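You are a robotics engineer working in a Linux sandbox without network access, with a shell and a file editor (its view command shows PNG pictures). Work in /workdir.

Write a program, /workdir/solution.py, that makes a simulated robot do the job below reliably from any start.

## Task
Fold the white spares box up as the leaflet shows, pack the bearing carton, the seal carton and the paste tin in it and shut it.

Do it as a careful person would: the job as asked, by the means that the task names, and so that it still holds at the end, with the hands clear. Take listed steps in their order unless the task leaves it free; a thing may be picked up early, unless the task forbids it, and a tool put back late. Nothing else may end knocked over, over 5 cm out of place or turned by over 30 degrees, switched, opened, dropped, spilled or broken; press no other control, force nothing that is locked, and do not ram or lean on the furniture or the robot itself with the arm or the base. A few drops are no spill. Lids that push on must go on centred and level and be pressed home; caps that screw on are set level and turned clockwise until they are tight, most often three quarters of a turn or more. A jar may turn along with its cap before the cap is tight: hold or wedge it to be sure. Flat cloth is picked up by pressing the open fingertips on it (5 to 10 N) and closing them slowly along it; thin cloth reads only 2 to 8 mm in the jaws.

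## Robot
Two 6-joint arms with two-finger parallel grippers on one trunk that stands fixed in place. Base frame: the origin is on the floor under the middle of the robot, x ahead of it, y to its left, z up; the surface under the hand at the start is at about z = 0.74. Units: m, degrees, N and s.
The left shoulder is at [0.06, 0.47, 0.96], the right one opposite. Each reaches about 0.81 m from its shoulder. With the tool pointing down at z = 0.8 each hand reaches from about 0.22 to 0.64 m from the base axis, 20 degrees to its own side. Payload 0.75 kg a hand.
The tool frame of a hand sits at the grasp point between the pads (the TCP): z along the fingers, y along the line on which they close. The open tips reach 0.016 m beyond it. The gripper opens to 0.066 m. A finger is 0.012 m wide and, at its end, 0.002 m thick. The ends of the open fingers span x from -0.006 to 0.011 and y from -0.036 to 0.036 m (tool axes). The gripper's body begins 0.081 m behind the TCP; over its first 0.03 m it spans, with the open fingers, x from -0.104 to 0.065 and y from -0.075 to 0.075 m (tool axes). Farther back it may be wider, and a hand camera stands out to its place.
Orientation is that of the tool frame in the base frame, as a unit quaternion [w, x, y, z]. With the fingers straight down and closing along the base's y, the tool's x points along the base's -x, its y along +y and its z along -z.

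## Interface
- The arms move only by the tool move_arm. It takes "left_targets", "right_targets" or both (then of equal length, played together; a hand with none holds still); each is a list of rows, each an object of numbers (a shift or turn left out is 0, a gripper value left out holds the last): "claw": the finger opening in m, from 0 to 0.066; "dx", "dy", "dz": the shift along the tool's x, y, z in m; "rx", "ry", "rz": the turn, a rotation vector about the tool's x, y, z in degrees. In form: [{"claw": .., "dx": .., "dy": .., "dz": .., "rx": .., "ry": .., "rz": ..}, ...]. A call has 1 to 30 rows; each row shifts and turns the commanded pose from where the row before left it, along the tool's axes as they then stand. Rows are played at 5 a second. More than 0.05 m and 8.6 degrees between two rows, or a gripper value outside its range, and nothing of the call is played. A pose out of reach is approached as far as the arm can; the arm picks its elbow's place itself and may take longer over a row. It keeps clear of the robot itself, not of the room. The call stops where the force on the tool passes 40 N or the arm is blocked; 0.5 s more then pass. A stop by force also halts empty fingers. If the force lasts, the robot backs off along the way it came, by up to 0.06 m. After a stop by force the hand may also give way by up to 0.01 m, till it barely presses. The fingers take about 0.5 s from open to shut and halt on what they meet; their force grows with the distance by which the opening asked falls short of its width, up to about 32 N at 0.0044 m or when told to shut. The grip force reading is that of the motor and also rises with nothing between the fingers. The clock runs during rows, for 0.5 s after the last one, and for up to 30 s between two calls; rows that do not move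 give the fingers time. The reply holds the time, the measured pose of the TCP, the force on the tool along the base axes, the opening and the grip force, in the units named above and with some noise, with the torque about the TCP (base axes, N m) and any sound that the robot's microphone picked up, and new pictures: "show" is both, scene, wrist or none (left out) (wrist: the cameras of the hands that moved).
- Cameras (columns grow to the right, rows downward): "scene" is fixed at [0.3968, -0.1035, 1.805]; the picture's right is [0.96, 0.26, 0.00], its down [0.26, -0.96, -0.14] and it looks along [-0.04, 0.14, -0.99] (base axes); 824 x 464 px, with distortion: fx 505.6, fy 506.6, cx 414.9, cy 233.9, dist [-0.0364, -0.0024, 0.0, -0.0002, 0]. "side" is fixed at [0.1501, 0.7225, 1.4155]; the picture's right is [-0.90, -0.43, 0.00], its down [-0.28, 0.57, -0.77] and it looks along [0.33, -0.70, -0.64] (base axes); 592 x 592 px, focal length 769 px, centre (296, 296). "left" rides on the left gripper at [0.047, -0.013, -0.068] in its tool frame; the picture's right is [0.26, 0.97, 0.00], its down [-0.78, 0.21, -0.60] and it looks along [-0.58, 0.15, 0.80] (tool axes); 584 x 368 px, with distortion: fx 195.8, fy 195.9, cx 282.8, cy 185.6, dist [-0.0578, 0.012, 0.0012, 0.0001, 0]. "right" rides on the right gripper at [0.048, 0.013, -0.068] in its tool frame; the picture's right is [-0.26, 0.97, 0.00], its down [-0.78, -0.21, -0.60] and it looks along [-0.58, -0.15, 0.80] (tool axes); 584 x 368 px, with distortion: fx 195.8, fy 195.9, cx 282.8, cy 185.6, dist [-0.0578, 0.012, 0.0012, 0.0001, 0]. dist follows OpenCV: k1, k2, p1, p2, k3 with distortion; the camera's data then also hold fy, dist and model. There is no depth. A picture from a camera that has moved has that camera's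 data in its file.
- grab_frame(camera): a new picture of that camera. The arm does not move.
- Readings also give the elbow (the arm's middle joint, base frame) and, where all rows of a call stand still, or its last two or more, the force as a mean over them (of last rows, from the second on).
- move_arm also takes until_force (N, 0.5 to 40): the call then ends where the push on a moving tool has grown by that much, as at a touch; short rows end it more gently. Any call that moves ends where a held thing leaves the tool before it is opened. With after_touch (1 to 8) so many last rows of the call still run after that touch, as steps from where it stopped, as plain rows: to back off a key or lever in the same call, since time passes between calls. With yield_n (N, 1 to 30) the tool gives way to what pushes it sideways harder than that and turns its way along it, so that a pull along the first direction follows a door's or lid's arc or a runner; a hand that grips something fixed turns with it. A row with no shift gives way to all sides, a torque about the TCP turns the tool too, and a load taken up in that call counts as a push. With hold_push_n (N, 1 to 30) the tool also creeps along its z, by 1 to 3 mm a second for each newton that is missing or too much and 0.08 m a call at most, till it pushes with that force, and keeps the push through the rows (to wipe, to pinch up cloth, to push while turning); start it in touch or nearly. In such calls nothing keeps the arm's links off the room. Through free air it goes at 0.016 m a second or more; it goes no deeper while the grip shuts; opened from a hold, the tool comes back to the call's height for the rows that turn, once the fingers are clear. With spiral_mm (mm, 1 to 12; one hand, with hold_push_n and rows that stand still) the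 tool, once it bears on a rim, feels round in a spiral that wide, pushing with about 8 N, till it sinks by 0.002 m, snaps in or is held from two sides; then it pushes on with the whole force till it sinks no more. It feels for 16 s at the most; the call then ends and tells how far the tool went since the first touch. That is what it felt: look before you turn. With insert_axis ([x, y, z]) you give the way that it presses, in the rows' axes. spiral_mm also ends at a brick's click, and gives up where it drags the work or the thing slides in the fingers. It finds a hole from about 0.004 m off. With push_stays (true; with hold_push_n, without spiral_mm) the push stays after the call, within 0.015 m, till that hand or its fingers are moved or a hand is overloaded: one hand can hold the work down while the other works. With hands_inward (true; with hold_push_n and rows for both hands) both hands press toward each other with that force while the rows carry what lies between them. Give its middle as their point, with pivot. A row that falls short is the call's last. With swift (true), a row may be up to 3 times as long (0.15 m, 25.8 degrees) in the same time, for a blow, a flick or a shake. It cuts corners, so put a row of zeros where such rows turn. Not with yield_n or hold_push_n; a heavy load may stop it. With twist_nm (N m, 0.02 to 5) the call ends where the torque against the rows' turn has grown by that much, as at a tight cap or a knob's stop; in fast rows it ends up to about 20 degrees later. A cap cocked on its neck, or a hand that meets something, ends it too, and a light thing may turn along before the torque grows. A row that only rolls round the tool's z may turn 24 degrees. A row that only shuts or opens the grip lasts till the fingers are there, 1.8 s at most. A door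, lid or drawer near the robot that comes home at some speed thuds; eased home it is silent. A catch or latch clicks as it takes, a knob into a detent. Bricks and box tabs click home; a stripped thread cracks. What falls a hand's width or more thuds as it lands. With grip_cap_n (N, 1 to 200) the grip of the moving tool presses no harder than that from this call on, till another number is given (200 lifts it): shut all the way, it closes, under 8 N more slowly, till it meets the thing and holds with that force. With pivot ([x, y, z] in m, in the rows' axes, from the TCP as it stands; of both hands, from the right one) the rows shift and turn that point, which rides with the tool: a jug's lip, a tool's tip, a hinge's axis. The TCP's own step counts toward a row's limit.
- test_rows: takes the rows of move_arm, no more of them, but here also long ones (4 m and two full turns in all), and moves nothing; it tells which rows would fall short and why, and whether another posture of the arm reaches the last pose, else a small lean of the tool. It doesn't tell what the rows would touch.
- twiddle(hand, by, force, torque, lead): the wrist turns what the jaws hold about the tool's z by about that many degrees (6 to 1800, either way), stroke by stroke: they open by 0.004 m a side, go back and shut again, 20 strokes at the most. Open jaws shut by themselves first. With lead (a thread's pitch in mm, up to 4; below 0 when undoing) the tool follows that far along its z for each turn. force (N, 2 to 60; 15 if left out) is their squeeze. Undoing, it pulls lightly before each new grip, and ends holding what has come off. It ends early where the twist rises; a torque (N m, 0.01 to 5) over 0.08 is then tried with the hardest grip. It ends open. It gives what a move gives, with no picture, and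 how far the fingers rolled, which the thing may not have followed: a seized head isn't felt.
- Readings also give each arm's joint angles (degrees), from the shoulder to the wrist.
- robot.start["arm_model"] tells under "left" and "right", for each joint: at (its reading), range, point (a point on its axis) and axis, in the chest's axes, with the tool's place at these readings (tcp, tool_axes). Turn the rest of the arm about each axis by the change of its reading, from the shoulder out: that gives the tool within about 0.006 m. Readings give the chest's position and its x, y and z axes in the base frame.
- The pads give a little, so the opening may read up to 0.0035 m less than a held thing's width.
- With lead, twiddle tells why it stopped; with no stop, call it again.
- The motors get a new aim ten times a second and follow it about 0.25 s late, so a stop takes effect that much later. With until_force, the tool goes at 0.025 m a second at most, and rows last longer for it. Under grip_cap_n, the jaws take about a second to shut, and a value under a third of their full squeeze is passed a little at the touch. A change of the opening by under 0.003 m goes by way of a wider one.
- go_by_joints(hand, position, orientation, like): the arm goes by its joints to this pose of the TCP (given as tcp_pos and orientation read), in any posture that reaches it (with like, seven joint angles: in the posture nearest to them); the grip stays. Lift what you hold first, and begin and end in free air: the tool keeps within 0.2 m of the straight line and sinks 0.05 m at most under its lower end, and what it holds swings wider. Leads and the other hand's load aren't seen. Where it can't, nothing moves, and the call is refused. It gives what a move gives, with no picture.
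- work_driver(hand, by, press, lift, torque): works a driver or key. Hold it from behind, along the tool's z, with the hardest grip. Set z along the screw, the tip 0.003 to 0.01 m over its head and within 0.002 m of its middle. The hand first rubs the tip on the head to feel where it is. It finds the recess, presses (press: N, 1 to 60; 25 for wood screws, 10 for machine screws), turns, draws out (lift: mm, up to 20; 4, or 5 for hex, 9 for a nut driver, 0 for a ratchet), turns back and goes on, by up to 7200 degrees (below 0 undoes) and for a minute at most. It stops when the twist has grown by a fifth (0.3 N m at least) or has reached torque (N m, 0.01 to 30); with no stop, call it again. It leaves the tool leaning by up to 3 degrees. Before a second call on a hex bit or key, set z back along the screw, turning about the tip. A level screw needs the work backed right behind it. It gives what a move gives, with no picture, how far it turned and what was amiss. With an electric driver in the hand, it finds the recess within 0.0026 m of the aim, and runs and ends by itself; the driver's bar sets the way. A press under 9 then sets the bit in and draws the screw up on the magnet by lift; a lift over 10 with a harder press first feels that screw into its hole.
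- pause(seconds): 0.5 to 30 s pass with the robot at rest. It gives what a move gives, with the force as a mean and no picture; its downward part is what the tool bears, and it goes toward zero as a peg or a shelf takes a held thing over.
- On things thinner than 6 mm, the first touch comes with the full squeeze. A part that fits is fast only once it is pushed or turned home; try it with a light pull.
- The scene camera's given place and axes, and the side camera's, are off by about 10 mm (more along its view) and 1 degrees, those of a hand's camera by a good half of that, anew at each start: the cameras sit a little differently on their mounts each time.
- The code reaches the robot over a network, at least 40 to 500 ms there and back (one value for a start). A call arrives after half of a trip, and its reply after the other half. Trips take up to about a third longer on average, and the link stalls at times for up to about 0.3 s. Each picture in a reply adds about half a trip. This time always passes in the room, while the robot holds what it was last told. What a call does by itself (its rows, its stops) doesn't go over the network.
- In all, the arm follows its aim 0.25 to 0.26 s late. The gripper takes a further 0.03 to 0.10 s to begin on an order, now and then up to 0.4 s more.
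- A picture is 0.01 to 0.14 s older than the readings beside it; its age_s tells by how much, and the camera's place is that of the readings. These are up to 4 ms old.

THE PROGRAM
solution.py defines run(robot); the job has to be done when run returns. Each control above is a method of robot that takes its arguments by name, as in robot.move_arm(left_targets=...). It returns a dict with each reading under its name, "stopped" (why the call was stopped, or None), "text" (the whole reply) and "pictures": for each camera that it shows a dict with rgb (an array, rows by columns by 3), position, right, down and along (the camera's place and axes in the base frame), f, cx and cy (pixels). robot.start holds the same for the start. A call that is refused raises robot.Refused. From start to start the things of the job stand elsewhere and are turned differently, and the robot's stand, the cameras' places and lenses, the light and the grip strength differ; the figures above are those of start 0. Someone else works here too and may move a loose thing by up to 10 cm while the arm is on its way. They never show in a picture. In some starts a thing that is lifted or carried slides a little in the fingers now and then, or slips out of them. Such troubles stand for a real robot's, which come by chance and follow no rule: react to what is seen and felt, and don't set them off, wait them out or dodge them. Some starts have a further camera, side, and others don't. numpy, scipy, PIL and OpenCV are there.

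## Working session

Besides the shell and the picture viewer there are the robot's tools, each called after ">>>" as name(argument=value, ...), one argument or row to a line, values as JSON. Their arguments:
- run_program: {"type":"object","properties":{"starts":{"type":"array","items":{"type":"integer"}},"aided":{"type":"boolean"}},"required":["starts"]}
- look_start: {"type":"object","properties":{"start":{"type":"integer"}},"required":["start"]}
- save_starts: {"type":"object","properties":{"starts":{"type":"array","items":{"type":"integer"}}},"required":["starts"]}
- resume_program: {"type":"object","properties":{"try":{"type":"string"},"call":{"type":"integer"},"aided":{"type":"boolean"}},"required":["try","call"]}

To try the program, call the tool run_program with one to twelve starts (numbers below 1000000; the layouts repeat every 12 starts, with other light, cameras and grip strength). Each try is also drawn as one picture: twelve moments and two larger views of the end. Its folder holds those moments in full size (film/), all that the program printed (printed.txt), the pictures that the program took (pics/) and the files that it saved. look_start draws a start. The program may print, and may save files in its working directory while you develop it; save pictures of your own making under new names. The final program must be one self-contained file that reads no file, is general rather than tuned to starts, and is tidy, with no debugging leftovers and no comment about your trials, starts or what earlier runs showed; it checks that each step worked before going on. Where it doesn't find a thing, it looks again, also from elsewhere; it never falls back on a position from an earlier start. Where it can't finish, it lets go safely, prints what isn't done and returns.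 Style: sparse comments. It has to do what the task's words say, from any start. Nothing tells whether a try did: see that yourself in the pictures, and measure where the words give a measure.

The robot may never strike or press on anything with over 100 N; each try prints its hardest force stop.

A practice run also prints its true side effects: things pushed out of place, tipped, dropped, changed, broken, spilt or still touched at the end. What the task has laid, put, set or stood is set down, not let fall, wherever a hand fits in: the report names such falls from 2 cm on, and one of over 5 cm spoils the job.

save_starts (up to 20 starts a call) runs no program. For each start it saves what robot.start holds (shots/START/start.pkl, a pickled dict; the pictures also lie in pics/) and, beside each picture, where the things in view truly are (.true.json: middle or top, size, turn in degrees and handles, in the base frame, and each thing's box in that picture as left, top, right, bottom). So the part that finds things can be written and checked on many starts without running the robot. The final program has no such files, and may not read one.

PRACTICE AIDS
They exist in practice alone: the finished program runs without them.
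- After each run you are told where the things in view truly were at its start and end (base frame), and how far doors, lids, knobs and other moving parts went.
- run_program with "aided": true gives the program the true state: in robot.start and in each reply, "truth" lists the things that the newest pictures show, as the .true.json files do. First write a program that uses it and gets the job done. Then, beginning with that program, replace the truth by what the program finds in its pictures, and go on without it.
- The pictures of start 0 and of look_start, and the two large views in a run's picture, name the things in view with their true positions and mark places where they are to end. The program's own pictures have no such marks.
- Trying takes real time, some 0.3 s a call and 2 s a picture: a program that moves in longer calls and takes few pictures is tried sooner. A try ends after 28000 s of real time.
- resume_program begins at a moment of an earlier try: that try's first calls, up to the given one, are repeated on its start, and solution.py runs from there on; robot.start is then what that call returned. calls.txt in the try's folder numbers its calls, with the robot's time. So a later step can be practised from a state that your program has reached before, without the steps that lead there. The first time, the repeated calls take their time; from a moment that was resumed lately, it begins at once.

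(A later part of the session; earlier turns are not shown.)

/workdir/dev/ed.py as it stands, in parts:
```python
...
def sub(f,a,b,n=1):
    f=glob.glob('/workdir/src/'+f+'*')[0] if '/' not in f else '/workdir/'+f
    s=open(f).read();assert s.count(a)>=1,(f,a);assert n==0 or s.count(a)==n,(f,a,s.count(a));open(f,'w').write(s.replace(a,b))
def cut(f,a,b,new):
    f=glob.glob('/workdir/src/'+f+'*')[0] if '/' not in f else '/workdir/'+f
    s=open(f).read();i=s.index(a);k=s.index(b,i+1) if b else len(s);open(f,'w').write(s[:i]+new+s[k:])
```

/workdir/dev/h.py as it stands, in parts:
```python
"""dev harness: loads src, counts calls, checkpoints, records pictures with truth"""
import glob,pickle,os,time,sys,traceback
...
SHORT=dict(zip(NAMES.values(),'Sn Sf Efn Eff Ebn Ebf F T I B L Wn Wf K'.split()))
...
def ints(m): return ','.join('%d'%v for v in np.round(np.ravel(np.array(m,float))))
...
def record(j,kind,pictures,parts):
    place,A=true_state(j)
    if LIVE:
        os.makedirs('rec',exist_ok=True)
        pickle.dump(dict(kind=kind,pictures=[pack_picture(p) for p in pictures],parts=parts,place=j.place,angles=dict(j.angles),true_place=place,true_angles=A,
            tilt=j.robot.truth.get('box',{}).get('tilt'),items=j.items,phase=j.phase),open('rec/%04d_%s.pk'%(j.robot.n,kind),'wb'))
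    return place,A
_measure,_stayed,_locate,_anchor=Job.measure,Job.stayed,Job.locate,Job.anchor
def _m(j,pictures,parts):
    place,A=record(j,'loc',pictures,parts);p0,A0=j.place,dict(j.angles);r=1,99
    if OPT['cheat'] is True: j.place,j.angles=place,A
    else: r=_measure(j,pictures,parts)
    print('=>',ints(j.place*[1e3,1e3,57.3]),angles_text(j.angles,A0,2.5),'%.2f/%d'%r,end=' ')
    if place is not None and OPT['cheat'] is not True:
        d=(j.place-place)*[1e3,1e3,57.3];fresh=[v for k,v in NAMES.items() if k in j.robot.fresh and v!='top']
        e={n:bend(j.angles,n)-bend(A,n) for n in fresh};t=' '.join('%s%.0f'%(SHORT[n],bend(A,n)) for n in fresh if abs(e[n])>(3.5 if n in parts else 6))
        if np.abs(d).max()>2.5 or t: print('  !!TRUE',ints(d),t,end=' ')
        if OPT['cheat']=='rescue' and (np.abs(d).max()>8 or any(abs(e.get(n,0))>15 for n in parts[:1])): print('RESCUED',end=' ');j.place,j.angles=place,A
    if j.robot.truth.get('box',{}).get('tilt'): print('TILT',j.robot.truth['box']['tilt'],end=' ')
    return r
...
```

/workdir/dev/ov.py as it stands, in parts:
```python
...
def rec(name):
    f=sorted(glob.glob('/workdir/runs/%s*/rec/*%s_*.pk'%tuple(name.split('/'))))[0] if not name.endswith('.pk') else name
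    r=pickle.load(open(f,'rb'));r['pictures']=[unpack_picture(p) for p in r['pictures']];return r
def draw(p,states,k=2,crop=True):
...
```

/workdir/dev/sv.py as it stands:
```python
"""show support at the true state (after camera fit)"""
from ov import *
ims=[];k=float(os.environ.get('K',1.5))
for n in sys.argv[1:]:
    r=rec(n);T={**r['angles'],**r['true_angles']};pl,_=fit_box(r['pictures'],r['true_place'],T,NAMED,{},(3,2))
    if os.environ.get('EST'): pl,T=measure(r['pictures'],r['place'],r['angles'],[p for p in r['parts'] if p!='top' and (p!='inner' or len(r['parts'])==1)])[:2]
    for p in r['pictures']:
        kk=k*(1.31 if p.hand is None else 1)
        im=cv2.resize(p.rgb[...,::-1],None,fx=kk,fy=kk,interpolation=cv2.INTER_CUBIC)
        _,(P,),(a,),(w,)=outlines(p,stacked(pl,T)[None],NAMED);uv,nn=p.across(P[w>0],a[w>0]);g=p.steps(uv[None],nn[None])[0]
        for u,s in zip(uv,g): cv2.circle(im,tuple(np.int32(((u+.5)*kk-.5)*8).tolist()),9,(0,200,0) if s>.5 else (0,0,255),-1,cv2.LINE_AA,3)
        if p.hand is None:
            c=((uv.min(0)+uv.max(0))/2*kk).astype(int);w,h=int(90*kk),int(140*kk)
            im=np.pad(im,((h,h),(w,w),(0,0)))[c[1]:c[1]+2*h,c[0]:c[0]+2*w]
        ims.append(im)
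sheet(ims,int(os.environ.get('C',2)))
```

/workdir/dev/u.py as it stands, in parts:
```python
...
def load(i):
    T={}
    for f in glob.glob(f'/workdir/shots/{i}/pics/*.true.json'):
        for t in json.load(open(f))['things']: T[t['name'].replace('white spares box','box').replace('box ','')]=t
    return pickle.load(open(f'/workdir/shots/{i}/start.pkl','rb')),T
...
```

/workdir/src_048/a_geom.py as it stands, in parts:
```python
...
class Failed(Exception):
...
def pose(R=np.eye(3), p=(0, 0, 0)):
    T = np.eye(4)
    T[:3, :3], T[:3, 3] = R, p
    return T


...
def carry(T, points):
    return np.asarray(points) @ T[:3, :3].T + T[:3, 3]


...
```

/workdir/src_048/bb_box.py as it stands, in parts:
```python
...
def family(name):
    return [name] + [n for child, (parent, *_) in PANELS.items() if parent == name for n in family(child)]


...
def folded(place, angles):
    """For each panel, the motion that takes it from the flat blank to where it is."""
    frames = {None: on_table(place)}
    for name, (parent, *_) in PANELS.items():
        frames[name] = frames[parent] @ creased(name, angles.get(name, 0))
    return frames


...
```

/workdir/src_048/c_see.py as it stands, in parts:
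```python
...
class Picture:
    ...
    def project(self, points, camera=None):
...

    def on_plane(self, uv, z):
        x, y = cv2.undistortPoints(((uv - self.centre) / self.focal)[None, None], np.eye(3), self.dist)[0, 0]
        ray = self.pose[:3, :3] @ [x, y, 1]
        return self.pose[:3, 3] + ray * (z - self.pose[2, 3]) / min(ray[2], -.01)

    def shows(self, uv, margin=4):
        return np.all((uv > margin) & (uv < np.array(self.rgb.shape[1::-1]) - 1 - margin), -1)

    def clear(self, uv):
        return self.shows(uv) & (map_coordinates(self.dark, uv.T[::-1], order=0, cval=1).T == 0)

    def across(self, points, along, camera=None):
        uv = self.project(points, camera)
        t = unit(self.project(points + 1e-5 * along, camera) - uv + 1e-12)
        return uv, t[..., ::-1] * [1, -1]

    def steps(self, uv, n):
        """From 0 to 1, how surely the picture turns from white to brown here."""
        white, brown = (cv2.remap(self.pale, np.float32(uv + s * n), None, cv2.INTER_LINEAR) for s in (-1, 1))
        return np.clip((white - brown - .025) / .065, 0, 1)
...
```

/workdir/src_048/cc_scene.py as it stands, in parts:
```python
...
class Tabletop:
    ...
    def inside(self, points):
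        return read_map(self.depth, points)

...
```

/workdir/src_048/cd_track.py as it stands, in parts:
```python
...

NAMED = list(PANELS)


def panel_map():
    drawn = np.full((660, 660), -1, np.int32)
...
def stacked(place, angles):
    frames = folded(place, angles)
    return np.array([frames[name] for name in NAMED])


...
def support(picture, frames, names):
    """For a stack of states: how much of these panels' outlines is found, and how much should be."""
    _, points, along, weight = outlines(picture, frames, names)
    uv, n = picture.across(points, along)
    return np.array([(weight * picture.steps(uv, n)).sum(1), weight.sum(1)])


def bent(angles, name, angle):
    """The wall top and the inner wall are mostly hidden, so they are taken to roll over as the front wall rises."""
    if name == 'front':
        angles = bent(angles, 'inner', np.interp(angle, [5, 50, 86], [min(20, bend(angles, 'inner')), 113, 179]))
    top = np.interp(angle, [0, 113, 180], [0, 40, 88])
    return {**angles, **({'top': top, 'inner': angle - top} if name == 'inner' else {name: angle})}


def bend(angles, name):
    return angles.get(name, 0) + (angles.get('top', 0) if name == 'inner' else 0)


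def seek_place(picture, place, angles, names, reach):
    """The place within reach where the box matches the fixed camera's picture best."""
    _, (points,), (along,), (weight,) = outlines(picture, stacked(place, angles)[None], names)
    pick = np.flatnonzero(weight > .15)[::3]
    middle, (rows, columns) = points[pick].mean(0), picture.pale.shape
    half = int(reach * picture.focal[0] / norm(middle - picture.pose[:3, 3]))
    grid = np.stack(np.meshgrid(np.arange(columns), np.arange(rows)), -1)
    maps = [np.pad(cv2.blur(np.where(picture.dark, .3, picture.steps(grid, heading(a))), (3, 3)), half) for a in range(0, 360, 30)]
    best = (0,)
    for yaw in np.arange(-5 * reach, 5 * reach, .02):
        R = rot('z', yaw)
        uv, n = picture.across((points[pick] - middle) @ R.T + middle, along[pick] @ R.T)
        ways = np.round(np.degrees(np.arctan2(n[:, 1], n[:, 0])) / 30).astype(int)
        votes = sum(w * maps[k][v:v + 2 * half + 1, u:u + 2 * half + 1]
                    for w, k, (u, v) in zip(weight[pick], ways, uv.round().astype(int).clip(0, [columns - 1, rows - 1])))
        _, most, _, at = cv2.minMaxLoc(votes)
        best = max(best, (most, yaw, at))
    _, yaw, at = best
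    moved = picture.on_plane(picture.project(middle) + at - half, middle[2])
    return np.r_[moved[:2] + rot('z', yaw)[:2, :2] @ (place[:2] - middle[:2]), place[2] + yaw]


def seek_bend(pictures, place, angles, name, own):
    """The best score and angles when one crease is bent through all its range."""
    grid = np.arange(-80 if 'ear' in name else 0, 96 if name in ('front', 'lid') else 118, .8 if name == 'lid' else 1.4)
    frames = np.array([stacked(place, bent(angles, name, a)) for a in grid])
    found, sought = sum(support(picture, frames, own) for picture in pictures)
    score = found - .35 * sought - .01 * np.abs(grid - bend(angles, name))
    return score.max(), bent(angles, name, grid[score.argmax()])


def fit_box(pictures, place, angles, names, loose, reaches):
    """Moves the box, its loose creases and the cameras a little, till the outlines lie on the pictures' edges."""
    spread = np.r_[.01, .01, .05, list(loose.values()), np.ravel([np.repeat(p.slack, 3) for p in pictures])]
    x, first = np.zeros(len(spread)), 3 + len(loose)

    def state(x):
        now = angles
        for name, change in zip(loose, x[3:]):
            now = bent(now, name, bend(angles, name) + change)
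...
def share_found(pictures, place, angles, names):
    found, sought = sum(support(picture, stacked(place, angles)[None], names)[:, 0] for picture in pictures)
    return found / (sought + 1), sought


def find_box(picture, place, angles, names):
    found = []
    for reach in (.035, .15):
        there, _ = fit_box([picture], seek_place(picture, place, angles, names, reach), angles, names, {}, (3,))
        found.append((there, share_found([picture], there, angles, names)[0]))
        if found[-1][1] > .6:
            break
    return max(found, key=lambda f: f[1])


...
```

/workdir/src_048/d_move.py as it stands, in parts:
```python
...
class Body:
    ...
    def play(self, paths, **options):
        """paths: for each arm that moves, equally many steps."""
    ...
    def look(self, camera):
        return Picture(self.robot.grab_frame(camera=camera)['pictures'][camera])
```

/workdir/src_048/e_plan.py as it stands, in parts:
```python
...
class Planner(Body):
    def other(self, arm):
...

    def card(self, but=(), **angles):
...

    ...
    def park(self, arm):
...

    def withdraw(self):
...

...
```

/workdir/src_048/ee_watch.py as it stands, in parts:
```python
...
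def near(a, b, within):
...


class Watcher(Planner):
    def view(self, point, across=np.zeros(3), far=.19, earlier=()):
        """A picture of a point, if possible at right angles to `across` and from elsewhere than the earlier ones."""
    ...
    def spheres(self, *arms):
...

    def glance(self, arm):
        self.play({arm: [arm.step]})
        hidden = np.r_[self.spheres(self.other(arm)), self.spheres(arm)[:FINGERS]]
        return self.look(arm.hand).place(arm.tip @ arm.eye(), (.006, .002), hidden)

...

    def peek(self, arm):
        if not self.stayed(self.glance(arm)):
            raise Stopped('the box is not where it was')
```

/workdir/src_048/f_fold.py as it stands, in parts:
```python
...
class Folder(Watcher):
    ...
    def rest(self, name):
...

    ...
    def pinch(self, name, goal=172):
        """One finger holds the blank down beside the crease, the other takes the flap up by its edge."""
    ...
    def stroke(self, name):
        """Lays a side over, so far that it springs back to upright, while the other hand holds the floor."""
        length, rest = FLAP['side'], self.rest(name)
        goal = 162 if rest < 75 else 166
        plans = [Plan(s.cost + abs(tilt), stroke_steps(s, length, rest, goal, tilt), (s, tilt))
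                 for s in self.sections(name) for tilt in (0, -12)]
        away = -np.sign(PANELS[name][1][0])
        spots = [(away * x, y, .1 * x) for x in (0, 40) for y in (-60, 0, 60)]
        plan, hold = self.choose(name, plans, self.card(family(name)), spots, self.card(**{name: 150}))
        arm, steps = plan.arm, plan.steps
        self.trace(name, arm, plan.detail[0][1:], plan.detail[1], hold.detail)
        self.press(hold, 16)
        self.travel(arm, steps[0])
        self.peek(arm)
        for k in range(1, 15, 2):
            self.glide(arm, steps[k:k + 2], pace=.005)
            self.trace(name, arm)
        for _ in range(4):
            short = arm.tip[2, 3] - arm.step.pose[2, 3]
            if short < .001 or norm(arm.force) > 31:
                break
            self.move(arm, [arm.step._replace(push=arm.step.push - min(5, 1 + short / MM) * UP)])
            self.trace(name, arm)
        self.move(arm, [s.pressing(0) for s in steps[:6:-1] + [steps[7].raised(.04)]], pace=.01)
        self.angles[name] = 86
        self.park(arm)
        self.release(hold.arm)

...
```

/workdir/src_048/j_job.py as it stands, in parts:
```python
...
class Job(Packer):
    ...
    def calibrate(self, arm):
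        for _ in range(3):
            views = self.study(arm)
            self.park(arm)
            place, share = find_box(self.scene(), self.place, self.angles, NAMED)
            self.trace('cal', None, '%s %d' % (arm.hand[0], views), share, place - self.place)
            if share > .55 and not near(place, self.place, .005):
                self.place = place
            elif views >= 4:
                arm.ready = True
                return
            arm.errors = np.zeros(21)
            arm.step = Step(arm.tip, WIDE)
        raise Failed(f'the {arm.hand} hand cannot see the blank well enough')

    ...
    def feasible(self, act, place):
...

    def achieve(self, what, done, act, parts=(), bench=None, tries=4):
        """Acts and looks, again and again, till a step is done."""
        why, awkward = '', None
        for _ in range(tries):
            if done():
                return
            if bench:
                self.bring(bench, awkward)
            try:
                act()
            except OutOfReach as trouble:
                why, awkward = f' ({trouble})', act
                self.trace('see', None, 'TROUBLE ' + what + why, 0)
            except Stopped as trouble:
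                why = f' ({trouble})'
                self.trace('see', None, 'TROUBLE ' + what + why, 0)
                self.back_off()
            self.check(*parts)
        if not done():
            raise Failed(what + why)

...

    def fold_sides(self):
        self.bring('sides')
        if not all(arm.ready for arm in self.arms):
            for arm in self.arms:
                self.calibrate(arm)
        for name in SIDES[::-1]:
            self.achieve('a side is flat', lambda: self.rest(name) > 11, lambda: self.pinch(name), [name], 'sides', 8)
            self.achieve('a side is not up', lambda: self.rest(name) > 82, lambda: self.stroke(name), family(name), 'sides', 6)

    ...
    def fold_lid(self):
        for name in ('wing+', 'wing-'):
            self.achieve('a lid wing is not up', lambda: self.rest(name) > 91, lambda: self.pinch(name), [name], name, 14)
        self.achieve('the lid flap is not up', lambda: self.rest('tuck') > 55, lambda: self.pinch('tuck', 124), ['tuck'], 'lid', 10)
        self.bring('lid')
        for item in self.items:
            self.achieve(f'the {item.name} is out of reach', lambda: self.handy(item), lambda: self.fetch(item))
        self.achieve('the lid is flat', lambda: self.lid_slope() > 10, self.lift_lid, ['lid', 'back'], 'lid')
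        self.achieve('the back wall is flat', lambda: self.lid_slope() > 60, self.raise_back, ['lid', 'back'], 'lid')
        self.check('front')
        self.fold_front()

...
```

View /workdir/my/a.png

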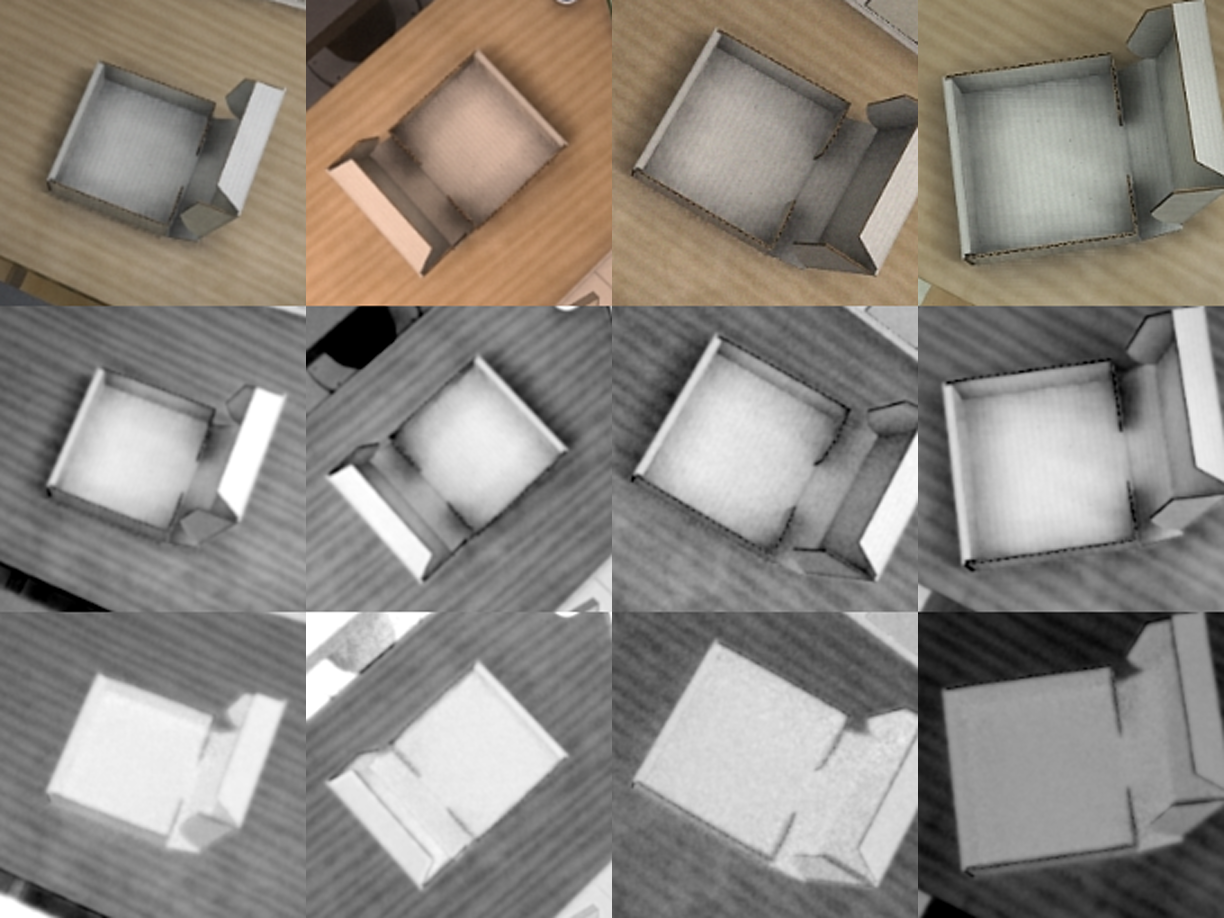

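```bash
cd /workdir && dev/py - <<'E'
from ed import *
cut('c_s',"    def on_plane(self","    def shows(",'''    def on_plane(self, uv, z):
        xy = cv2.undistortPoints(((uv - self.centre) / self.focal).reshape(-1, 1, 2), np.eye(3), self.dist).reshape(uv.shape)
        rays = xy @ self.pose[:3, :2].T + self.pose[:3, 2]
        return self.pose[:3, 3] + rays * (z - self.pose[2, 3]) / np.minimum(rays[..., 2:], -.01)

    def tell_card(self, table, middle):
        """Finds, from -1 to 1, how surely each pixel shows card where the bare table would be."""
        size = self.pale.shape[::-1]
        points = self.on_plane(np.stack(np.meshgrid(*(np.arange(1.5, n, 4) for n in size)), -1), TABLE)
        wood = (table.inside(points) > .01) & (table.clear(points) > .01) & (norm(points[..., :2] - middle[:2], axis=2) < .45)
        wood = (cv2.resize(np.uint8(wood), size) > 0) & (self.dark == 0)
        blue = np.log(self.soft[..., 2] + 5) - np.log(self.soft[..., 0] + 5)
        sample = blue[wood][::7] if wood.sum() > 500 else blue.ravel()
        low, high = np.percentile(sample, [25, 97])
        for _ in range(3):
            low, high = (np.median(sample[m * sample >= m * (low + high) / 2]) for m in (-1, 1))
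        self.card = np.float32(np.clip(3 * (blue - (low + high) / 2) / (high - low + 1e-3), -1, wood) * (self.dark == 0))

''')
cut('cd_',"def seek_place(","def seek_bend(",'''def silhouette(picture, place, angles):
    frames, drawn = stacked(place, angles), np.zeros(picture.card.shape, np.uint8)
    for corners in np.int32(picture.project(CORNERS @ np.swapaxes(frames[:, :3, :3], 1, 2) + frames[:, None, :3, 3]) * 8):
        cv2.fillConvexPoly(drawn, cv2.convexHull(corners), 1, shift=3)
    return drawn


def seek_place(picture, place, angles, reach, turns):
    """The place within reach where the box's silhouette matches the fixed camera's picture best, and how well."""
    middle, best = np.r_[place[:2], TABLE + .02], (-np.inf,)
    half = int(reach * picture.focal[0] / norm(middle - picture.pose[:3, 3]))
    padded = np.pad(picture.card, half)
    for yaw in place[2] + np.radians(turns):
        drawn = np.float32(silhouette(picture, np.r_[place[:2], yaw], angles))
        rim = drawn - cv2.blur(drawn, (15, 15))
        u, v, w, h = cv2.boundingRect(np.uint8(np.abs(rim) > .001))
        if w:
            rim, seen = rim[v:v + h, u:u + w], padded[v:v + h + 2 * half, u:u + w + 2 * half]
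            _, most, _, (u, v) = cv2.minMaxLoc(cv2.matchTemplate(seen, rim, cv2.TM_CCORR))
            share = most / (np.abs(rim * seen[v:v + h, u:u + w]).sum() + .05 * np.abs(rim).sum())
            best = max(best, (most, share, *picture.on_plane(picture.project(middle) + (u - half, v - half), middle[2])[:2], yaw))
    return (np.array(best[2:]), best[1]) if best[1:] else (place, 0)


def find_box(picture, place, angles):
    found, share = seek_place(picture, place, angles, .03, range(-9, 10, 3))
    if share < .7:
        found, _ = seek_place(picture, place, angles, .2, range(-45, 46, 3))
    return seek_place(picture, found, angles, .012, np.linspace(-2.1, 2.1, 7))


def seek_lid(pictures, place, angles):
    def score(option):
        state = {**angles, 'back': option[0], 'lid': option[1]}
        return sum(picture.card[silhouette(picture, place, state) > 0].sum() for picture in pictures)

    best = max(product(range(0, 91, 15), range(0, 97, 8)), key=score)
    for step in (4, 2, 1):
        best = max((np.clip(np.add(best, (u * step, (v - u) * step)), 0, (90, 96)) for u, v in product(range(-2, 3), repeat=2)), key=score)
    return {**angles, 'back': best[0], 'lid': best[1]}


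''')
cut('cd_',"def seek_bend(","def fit_box(",'''def seek_bend(pictures, place, angles, name):
    """The best angles when one crease is bent through all its range."""
    grid = np.arange(-80 if 'ear' in name else 0, 90 if name == 'front' else 118, 1.4)
    frames = np.array([stacked(place, bent(angles, name, a)) for a in grid])
    found, sought = sum(support(picture, frames, family(name)) for picture in pictures)
    return bent(angles, name, grid[np.argmax(found - .35 * sought - .01 * np.abs(grid - bend(angles, name)))])


''')
cut('cd_',"def find_box(picture, place, angles, names)",None,'''def measure(pictures, place, angles, part):
    """The box's place and angles from the fixed camera's picture and any others; the part may have bent by any amount."""
    bending = [] if part == 'floor' else family('back' if part == 'lid' else part)
    steady = [name for name in NAMED if name not in bending]
    place, _ = find_box(pictures[0], place, angles)
    if part == 'lid':
        angles = seek_lid(pictures, place, angles)
        place, _ = find_box(pictures[0], place, angles)
    place, _ = fit_box(pictures, place, angles, steady, {}, (6, 4))
    if part == 'lid':
        angles = seek_lid(pictures, place, angles)
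    elif bending:
        angles = seek_bend(pictures, place, angles, part)
    loose = {name: 1.5 for name in NAMED if name != 'top' and abs(bend(angles, name)) > 20}
    if part not in ('floor', 'lid'):
        loose[part] = 10
    if bend(angles, 'front') > 80:
        angles, loose = {**angles, **TRAY}, {name: slack for name, slack in loose.items() if name not in TRAY}
    return fit_box(pictures, place, angles, NAMED, loose, (3, 2, 2))


''')
sub('cd_',"NAMED = list(PANELS)\n","""NAMED = list(PANELS)
CORNERS = np.array([[(x * MM, y * MM, z) for x, y in np.resize(outline, (12, 2)) for z in (0, CARD)] for *_, outline in PANELS.values()])
TRAY = {'front': 89.5, 'top': 88, 'inner': 91, 'side+': 89.5, 'side-': 89.5, 'front ear+': 90, 'front ear-': 90}
""")
cut('ee_',"    def glance(self","    def peek(",'''    def shot(self, camera, *placing):
        picture = self.look(camera).place(*placing)
        picture.tell_card(self.table, self.place)
        return picture

    def glance(self, arm):
        self.play({arm: [arm.step]})
        return self.shot(arm.hand, arm.tip @ arm.eye(), (.006, .002), np.r_[self.spheres(self.other(arm)), self.spheres(arm)[:FINGERS]])

    def scene(self):
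        return self.shot('scene', self.scene_pose, (.0005, .0005), self.spheres(*self.arms))

    def locate(self, part):
        """Finds out where the box is now and how far this part of it is folded."""
        pictures = []
        for attempt in range(3):
            T = folded(self.place, self.angles)[part]
            middle = carry(T, np.r_[np.mean(PANELS[part][3], 0) * MM, 0])
            try:
                if part in ('floor', 'lid', 'front'):
                    pictures.append(self.view(middle, far=.26, earlier=pictures))
                else:
                    pictures.append(self.view(middle, T[:3, 2], earlier=pictures))
            except OutOfReach:
                pass
            for arm in self.arms:
                self.park(arm)
            if attempt:
                self.withdraw()
            whole, points = self.measure([self.scene()] + pictures, part)
            if whole > .6 and points > 8:
                return
        if whole < .45:
            raise Failed('the box cannot be made out')

    def measure(self, pictures, part):
        """Tells how well the box's silhouette matches, and how many points of the part's outline were found."""
        place, angles = measure(pictures, self.place, self.angles, part)
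        _, whole = seek_place(pictures[0], place, angles, .003, [0])
        share, sought = share_found(pictures, place, angles, family(part))
        if whole > .45:
            self.place, self.angles = place, angles
        return whole, share * sought * (share > .4)

    def stayed(self, picture):
        place, _ = fit_box([picture], self.place, self.angles, NAMED, {}, (8, 4, 2))
        if share_found([picture], place, self.angles, NAMED)[0] > .6 and near(place, self.place, .005):
            return True
        place, share = find_box(self.scene(), self.place, self.angles)
        return share < .6 or near(place, self.place, .009)

''')
sub('j_',"find_box(self.scene(), self.place, self.angles, NAMED)","find_box(self.scene(), self.place, self.angles)")
sub('j_',"share > .55 and not near(place, self.place, .005):\n                self.place = place","share > .6 and not near(place, self.place, .007):\n                self.place, _ = measure([self.scene()], place, self.angles, 'floor')")
sub('j_',"parts=(), bench","part='floor', bench");sub('j_',"*parts","part",0)
sub('j_',"[name]","name",0);sub('j_',"family(name), 'sides'","name, 'sides'")
for n in('inner','front','tuck'): sub('j_',"['%s']"%n,"'%s'"%n)
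sub('j_',"['lid', 'back']","'lid'",0)
sub('j_',"lambda: self.pinch(name), name, tries=10)","lambda: self.raise_side(name), name, tries=10)")
sub('j_',"    def fold_sides(",'''    def raise_side(self, name):
        (self.stroke if self.rest(name) > 11 and self.feasible(lambda: self.stroke(name), self.place) else self.pinch)(name)

    def fold_sides(''')
sub('f_',"        self.angles[name] = 86\n","        self.angles.update(zip(family(name), (86, -36, -36)))\n")
sub('dev/h.py',"def _m(j,pictures,parts):\n","def _m(j,pictures,part):\n    parts=(part,)\n")
sub('dev/h.py',"_measure(j,pictures,parts)","_measure(j,pictures,part)")
sub('dev/ov.py',";return r","""
    d=os.path.dirname(os.path.dirname(os.path.abspath(f)));table=pickle.load(open(sorted(glob.glob(d+'/ck/*.ck'))[0],'rb'))[0]['table']
    for p in r['pictures']: p.tell_card(table,r['place'])
    r['part']='lid' if 'lid' in r['parts'][:2] else (*r['parts'],'floor')[0] if r['kind']=='loc' else None
    return r""".replace("r['part']='lid' if 'lid' in r['parts'][:2] else (*r['parts'],'floor')[0] if r['kind']=='loc' else None","if r['kind']=='loc': r['part']='lid' if 'lid' in r['parts'] else (*r['parts'],'floor')[0]"))
sub('dev/sv.py',"[p for p in r['parts'] if p!='top' and (p!='inner' or len(r['parts'])==1)]","r['part']")
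E
grep -n "\[name\]\|PANELS" src/j_job.py | head; cat > dev/ev.py <<'E'
"""evaluate measure on records: ev.py runglob [partregex]"""
from ov import *
from multiprocessing import Pool
def one(f):
    ps=pickle.load(open(f,'rb'))['parts'];part='lid' if 'lid' in ps else (*ps,'floor')[0]
    if sys.argv[2:] and not re.search(sys.argv[2],part): return
    r=rec(f);t=time.process_time();A0=r['angles']
    if 'side' in part and A0.get(part)==86: A0.update(zip(family(part),(86,-36,-36)))
    pl,A=measure(r['pictures'],r['place'],A0,part);t=time.process_time()-t
    T={**r['angles'],**r['true_angles']}
    d=(pl-r['true_place'])*[1e3,1e3,57.3];e=bend(A,part)-bend(T,part)+(A['back']-T['back'] if part=='lid' else 0)
    return f,d,e,part,t,bend(T,part),seek_place(r['pictures'][0],pl,A,.003,[0])[1],share_found(r['pictures'],pl,A,family(part)),bend(A,'back')-bend(T,'back')
R=[r for r in Pool(2).map(one,sorted(glob.glob('/workdir/runs/%s*/rec/*loc.pk'%sys.argv[1])),4) if r]
pickle.dump(R,open('/tmp/ev.pk','wb'))
for f,d,e,part,t,T,w,s,b in R:
    if abs(e)>4 or np.abs(d*[1,1,3]).max()>4 or w<.6 or abs(b)>8: print(f[14:-7].replace('/rec',''),ints(d),'%s %.0f%+.0f B%+.0f (%.1f/%d) w%.2f'%(part,T,e,b,*s,w))
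D=np.array([r[1] for r in R]);print(len(R),'t %.2f'%np.mean([r[4] for r in R]),'place med',np.median(D,0),'p90',np.percentile(np.abs(D),90,0),'whole',np.percentile([r[6] for r in R],[0,5,50]).round(2).tolist())
for n in NAMED:
    v=[r[2] for r in R if n==r[3]]
    if v: print('%s n%d %.1f/%.1f;'%(SHORT.get(n,n),len(v),np.median(v),np.percentile(np.abs(v),90)),end=' ')
print()
E
time dev/py dev/ev.py '04[578]' 'lid|front$|floor'
```

```text
116:        outlines = [carry(framesname, flat(outline)) for name, (*_, outline) in PANELS.items()]
045_start12/0888 0,5,0 lid 21-21 B+0 (0.4/111) w0.55
045_start12/0923 0,2,-1 lid 32-20 B-24 (0.2/102) w0.52
045_start12/0983 -1,6,0 lid 92-2 B-5 (0.9/26) w0.59
045_start19/0953 1,1,0 lid 21-21 B+0 (0.5/124) w0.59
045_start19/0987 2,2,-1 lid 40-5 B-12 (0.6/114) w0.56
045_start19/1003 1,0,0 floor 0+0 B+1 (0.7/466) w0.59
045_start19/1035 2,32,0 lid 37-14 B+22 (0.6/115) w0.61
045_start19/1065 1,2,0 lid 31+1 B-3 (0.8/95) w0.46
045_start19/1100 2,-1,0 lid 39-1 B+38 (0.3/158) w0.61
047_start14/0842 -1,2,0 lid 25-18 B+0 (0.3/140) w0.48
047_start14/0897 -1,7,0 lid 38+100 B+41 (0.3/17) w0.40
048_start19/1021 1,0,0 lid 23+2 B+0 (0.9/155) w0.54
048_start20/1147 1,6,0 lid 34-6 B+20 (0.6/193) w0.52
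048_start20/1153 1,4,0 front 90+0 B-5 (0.6/19) w0.61
048_start21/0884 -1,1,0 lid 24+1 B+0 (0.9/173) w0.59
048_start21/0939 0,1,1 front 89+0 B-12 (0.9/31) w0.69
048_start21/0967 0,0,0 floor 0+0 B-11 (0.6/447) w0.71
048_start21/0995 0,0,0 floor 0+0 B-11 (0.7/446) w0.69
048_start21/1009 0,0,0 floor 0+0 B-10 (0.7/450) w0.69
048_start21/1039 0,0,0 floor 0+0 B-10 (0.7/451) w0.69
048_start21/1143 0,-7,0 lid 95+0 B+6 (0.9/13) w0.55
048_start22/0860 1,1,0 lid 36-3 B+13 (0.6/179) w0.78
148 t 0.35 place med [ 0.1 -0.   0. ] p90 [1.1 2.1 0.5] whole [0.4, 0.55, 0.72]
floor n78 0.0/0.0; F n31 0.0/1.8; L n39 -0.2/18.3; 
real	0m38.097s
user	1m11.383s
sys	0m1.449s
```

```bash
cd /workdir; wc -l src/*.py dev/h.py
```

```text
    99 src/a_geom.py
   164 src/b_arm.py
   101 src/bb_box.py
   242 src/c_see.py
   184 src/cc_scene.py
   206 src/cd_track.py
   118 src/d_move.py
   173 src/e_plan.py
    87 src/ee_watch.py
   280 src/f_fold.py
   108 src/g_lid.py
   169 src/h_pack.py
   260 src/j_job.py
   143 dev/h.py
  2334 total
```

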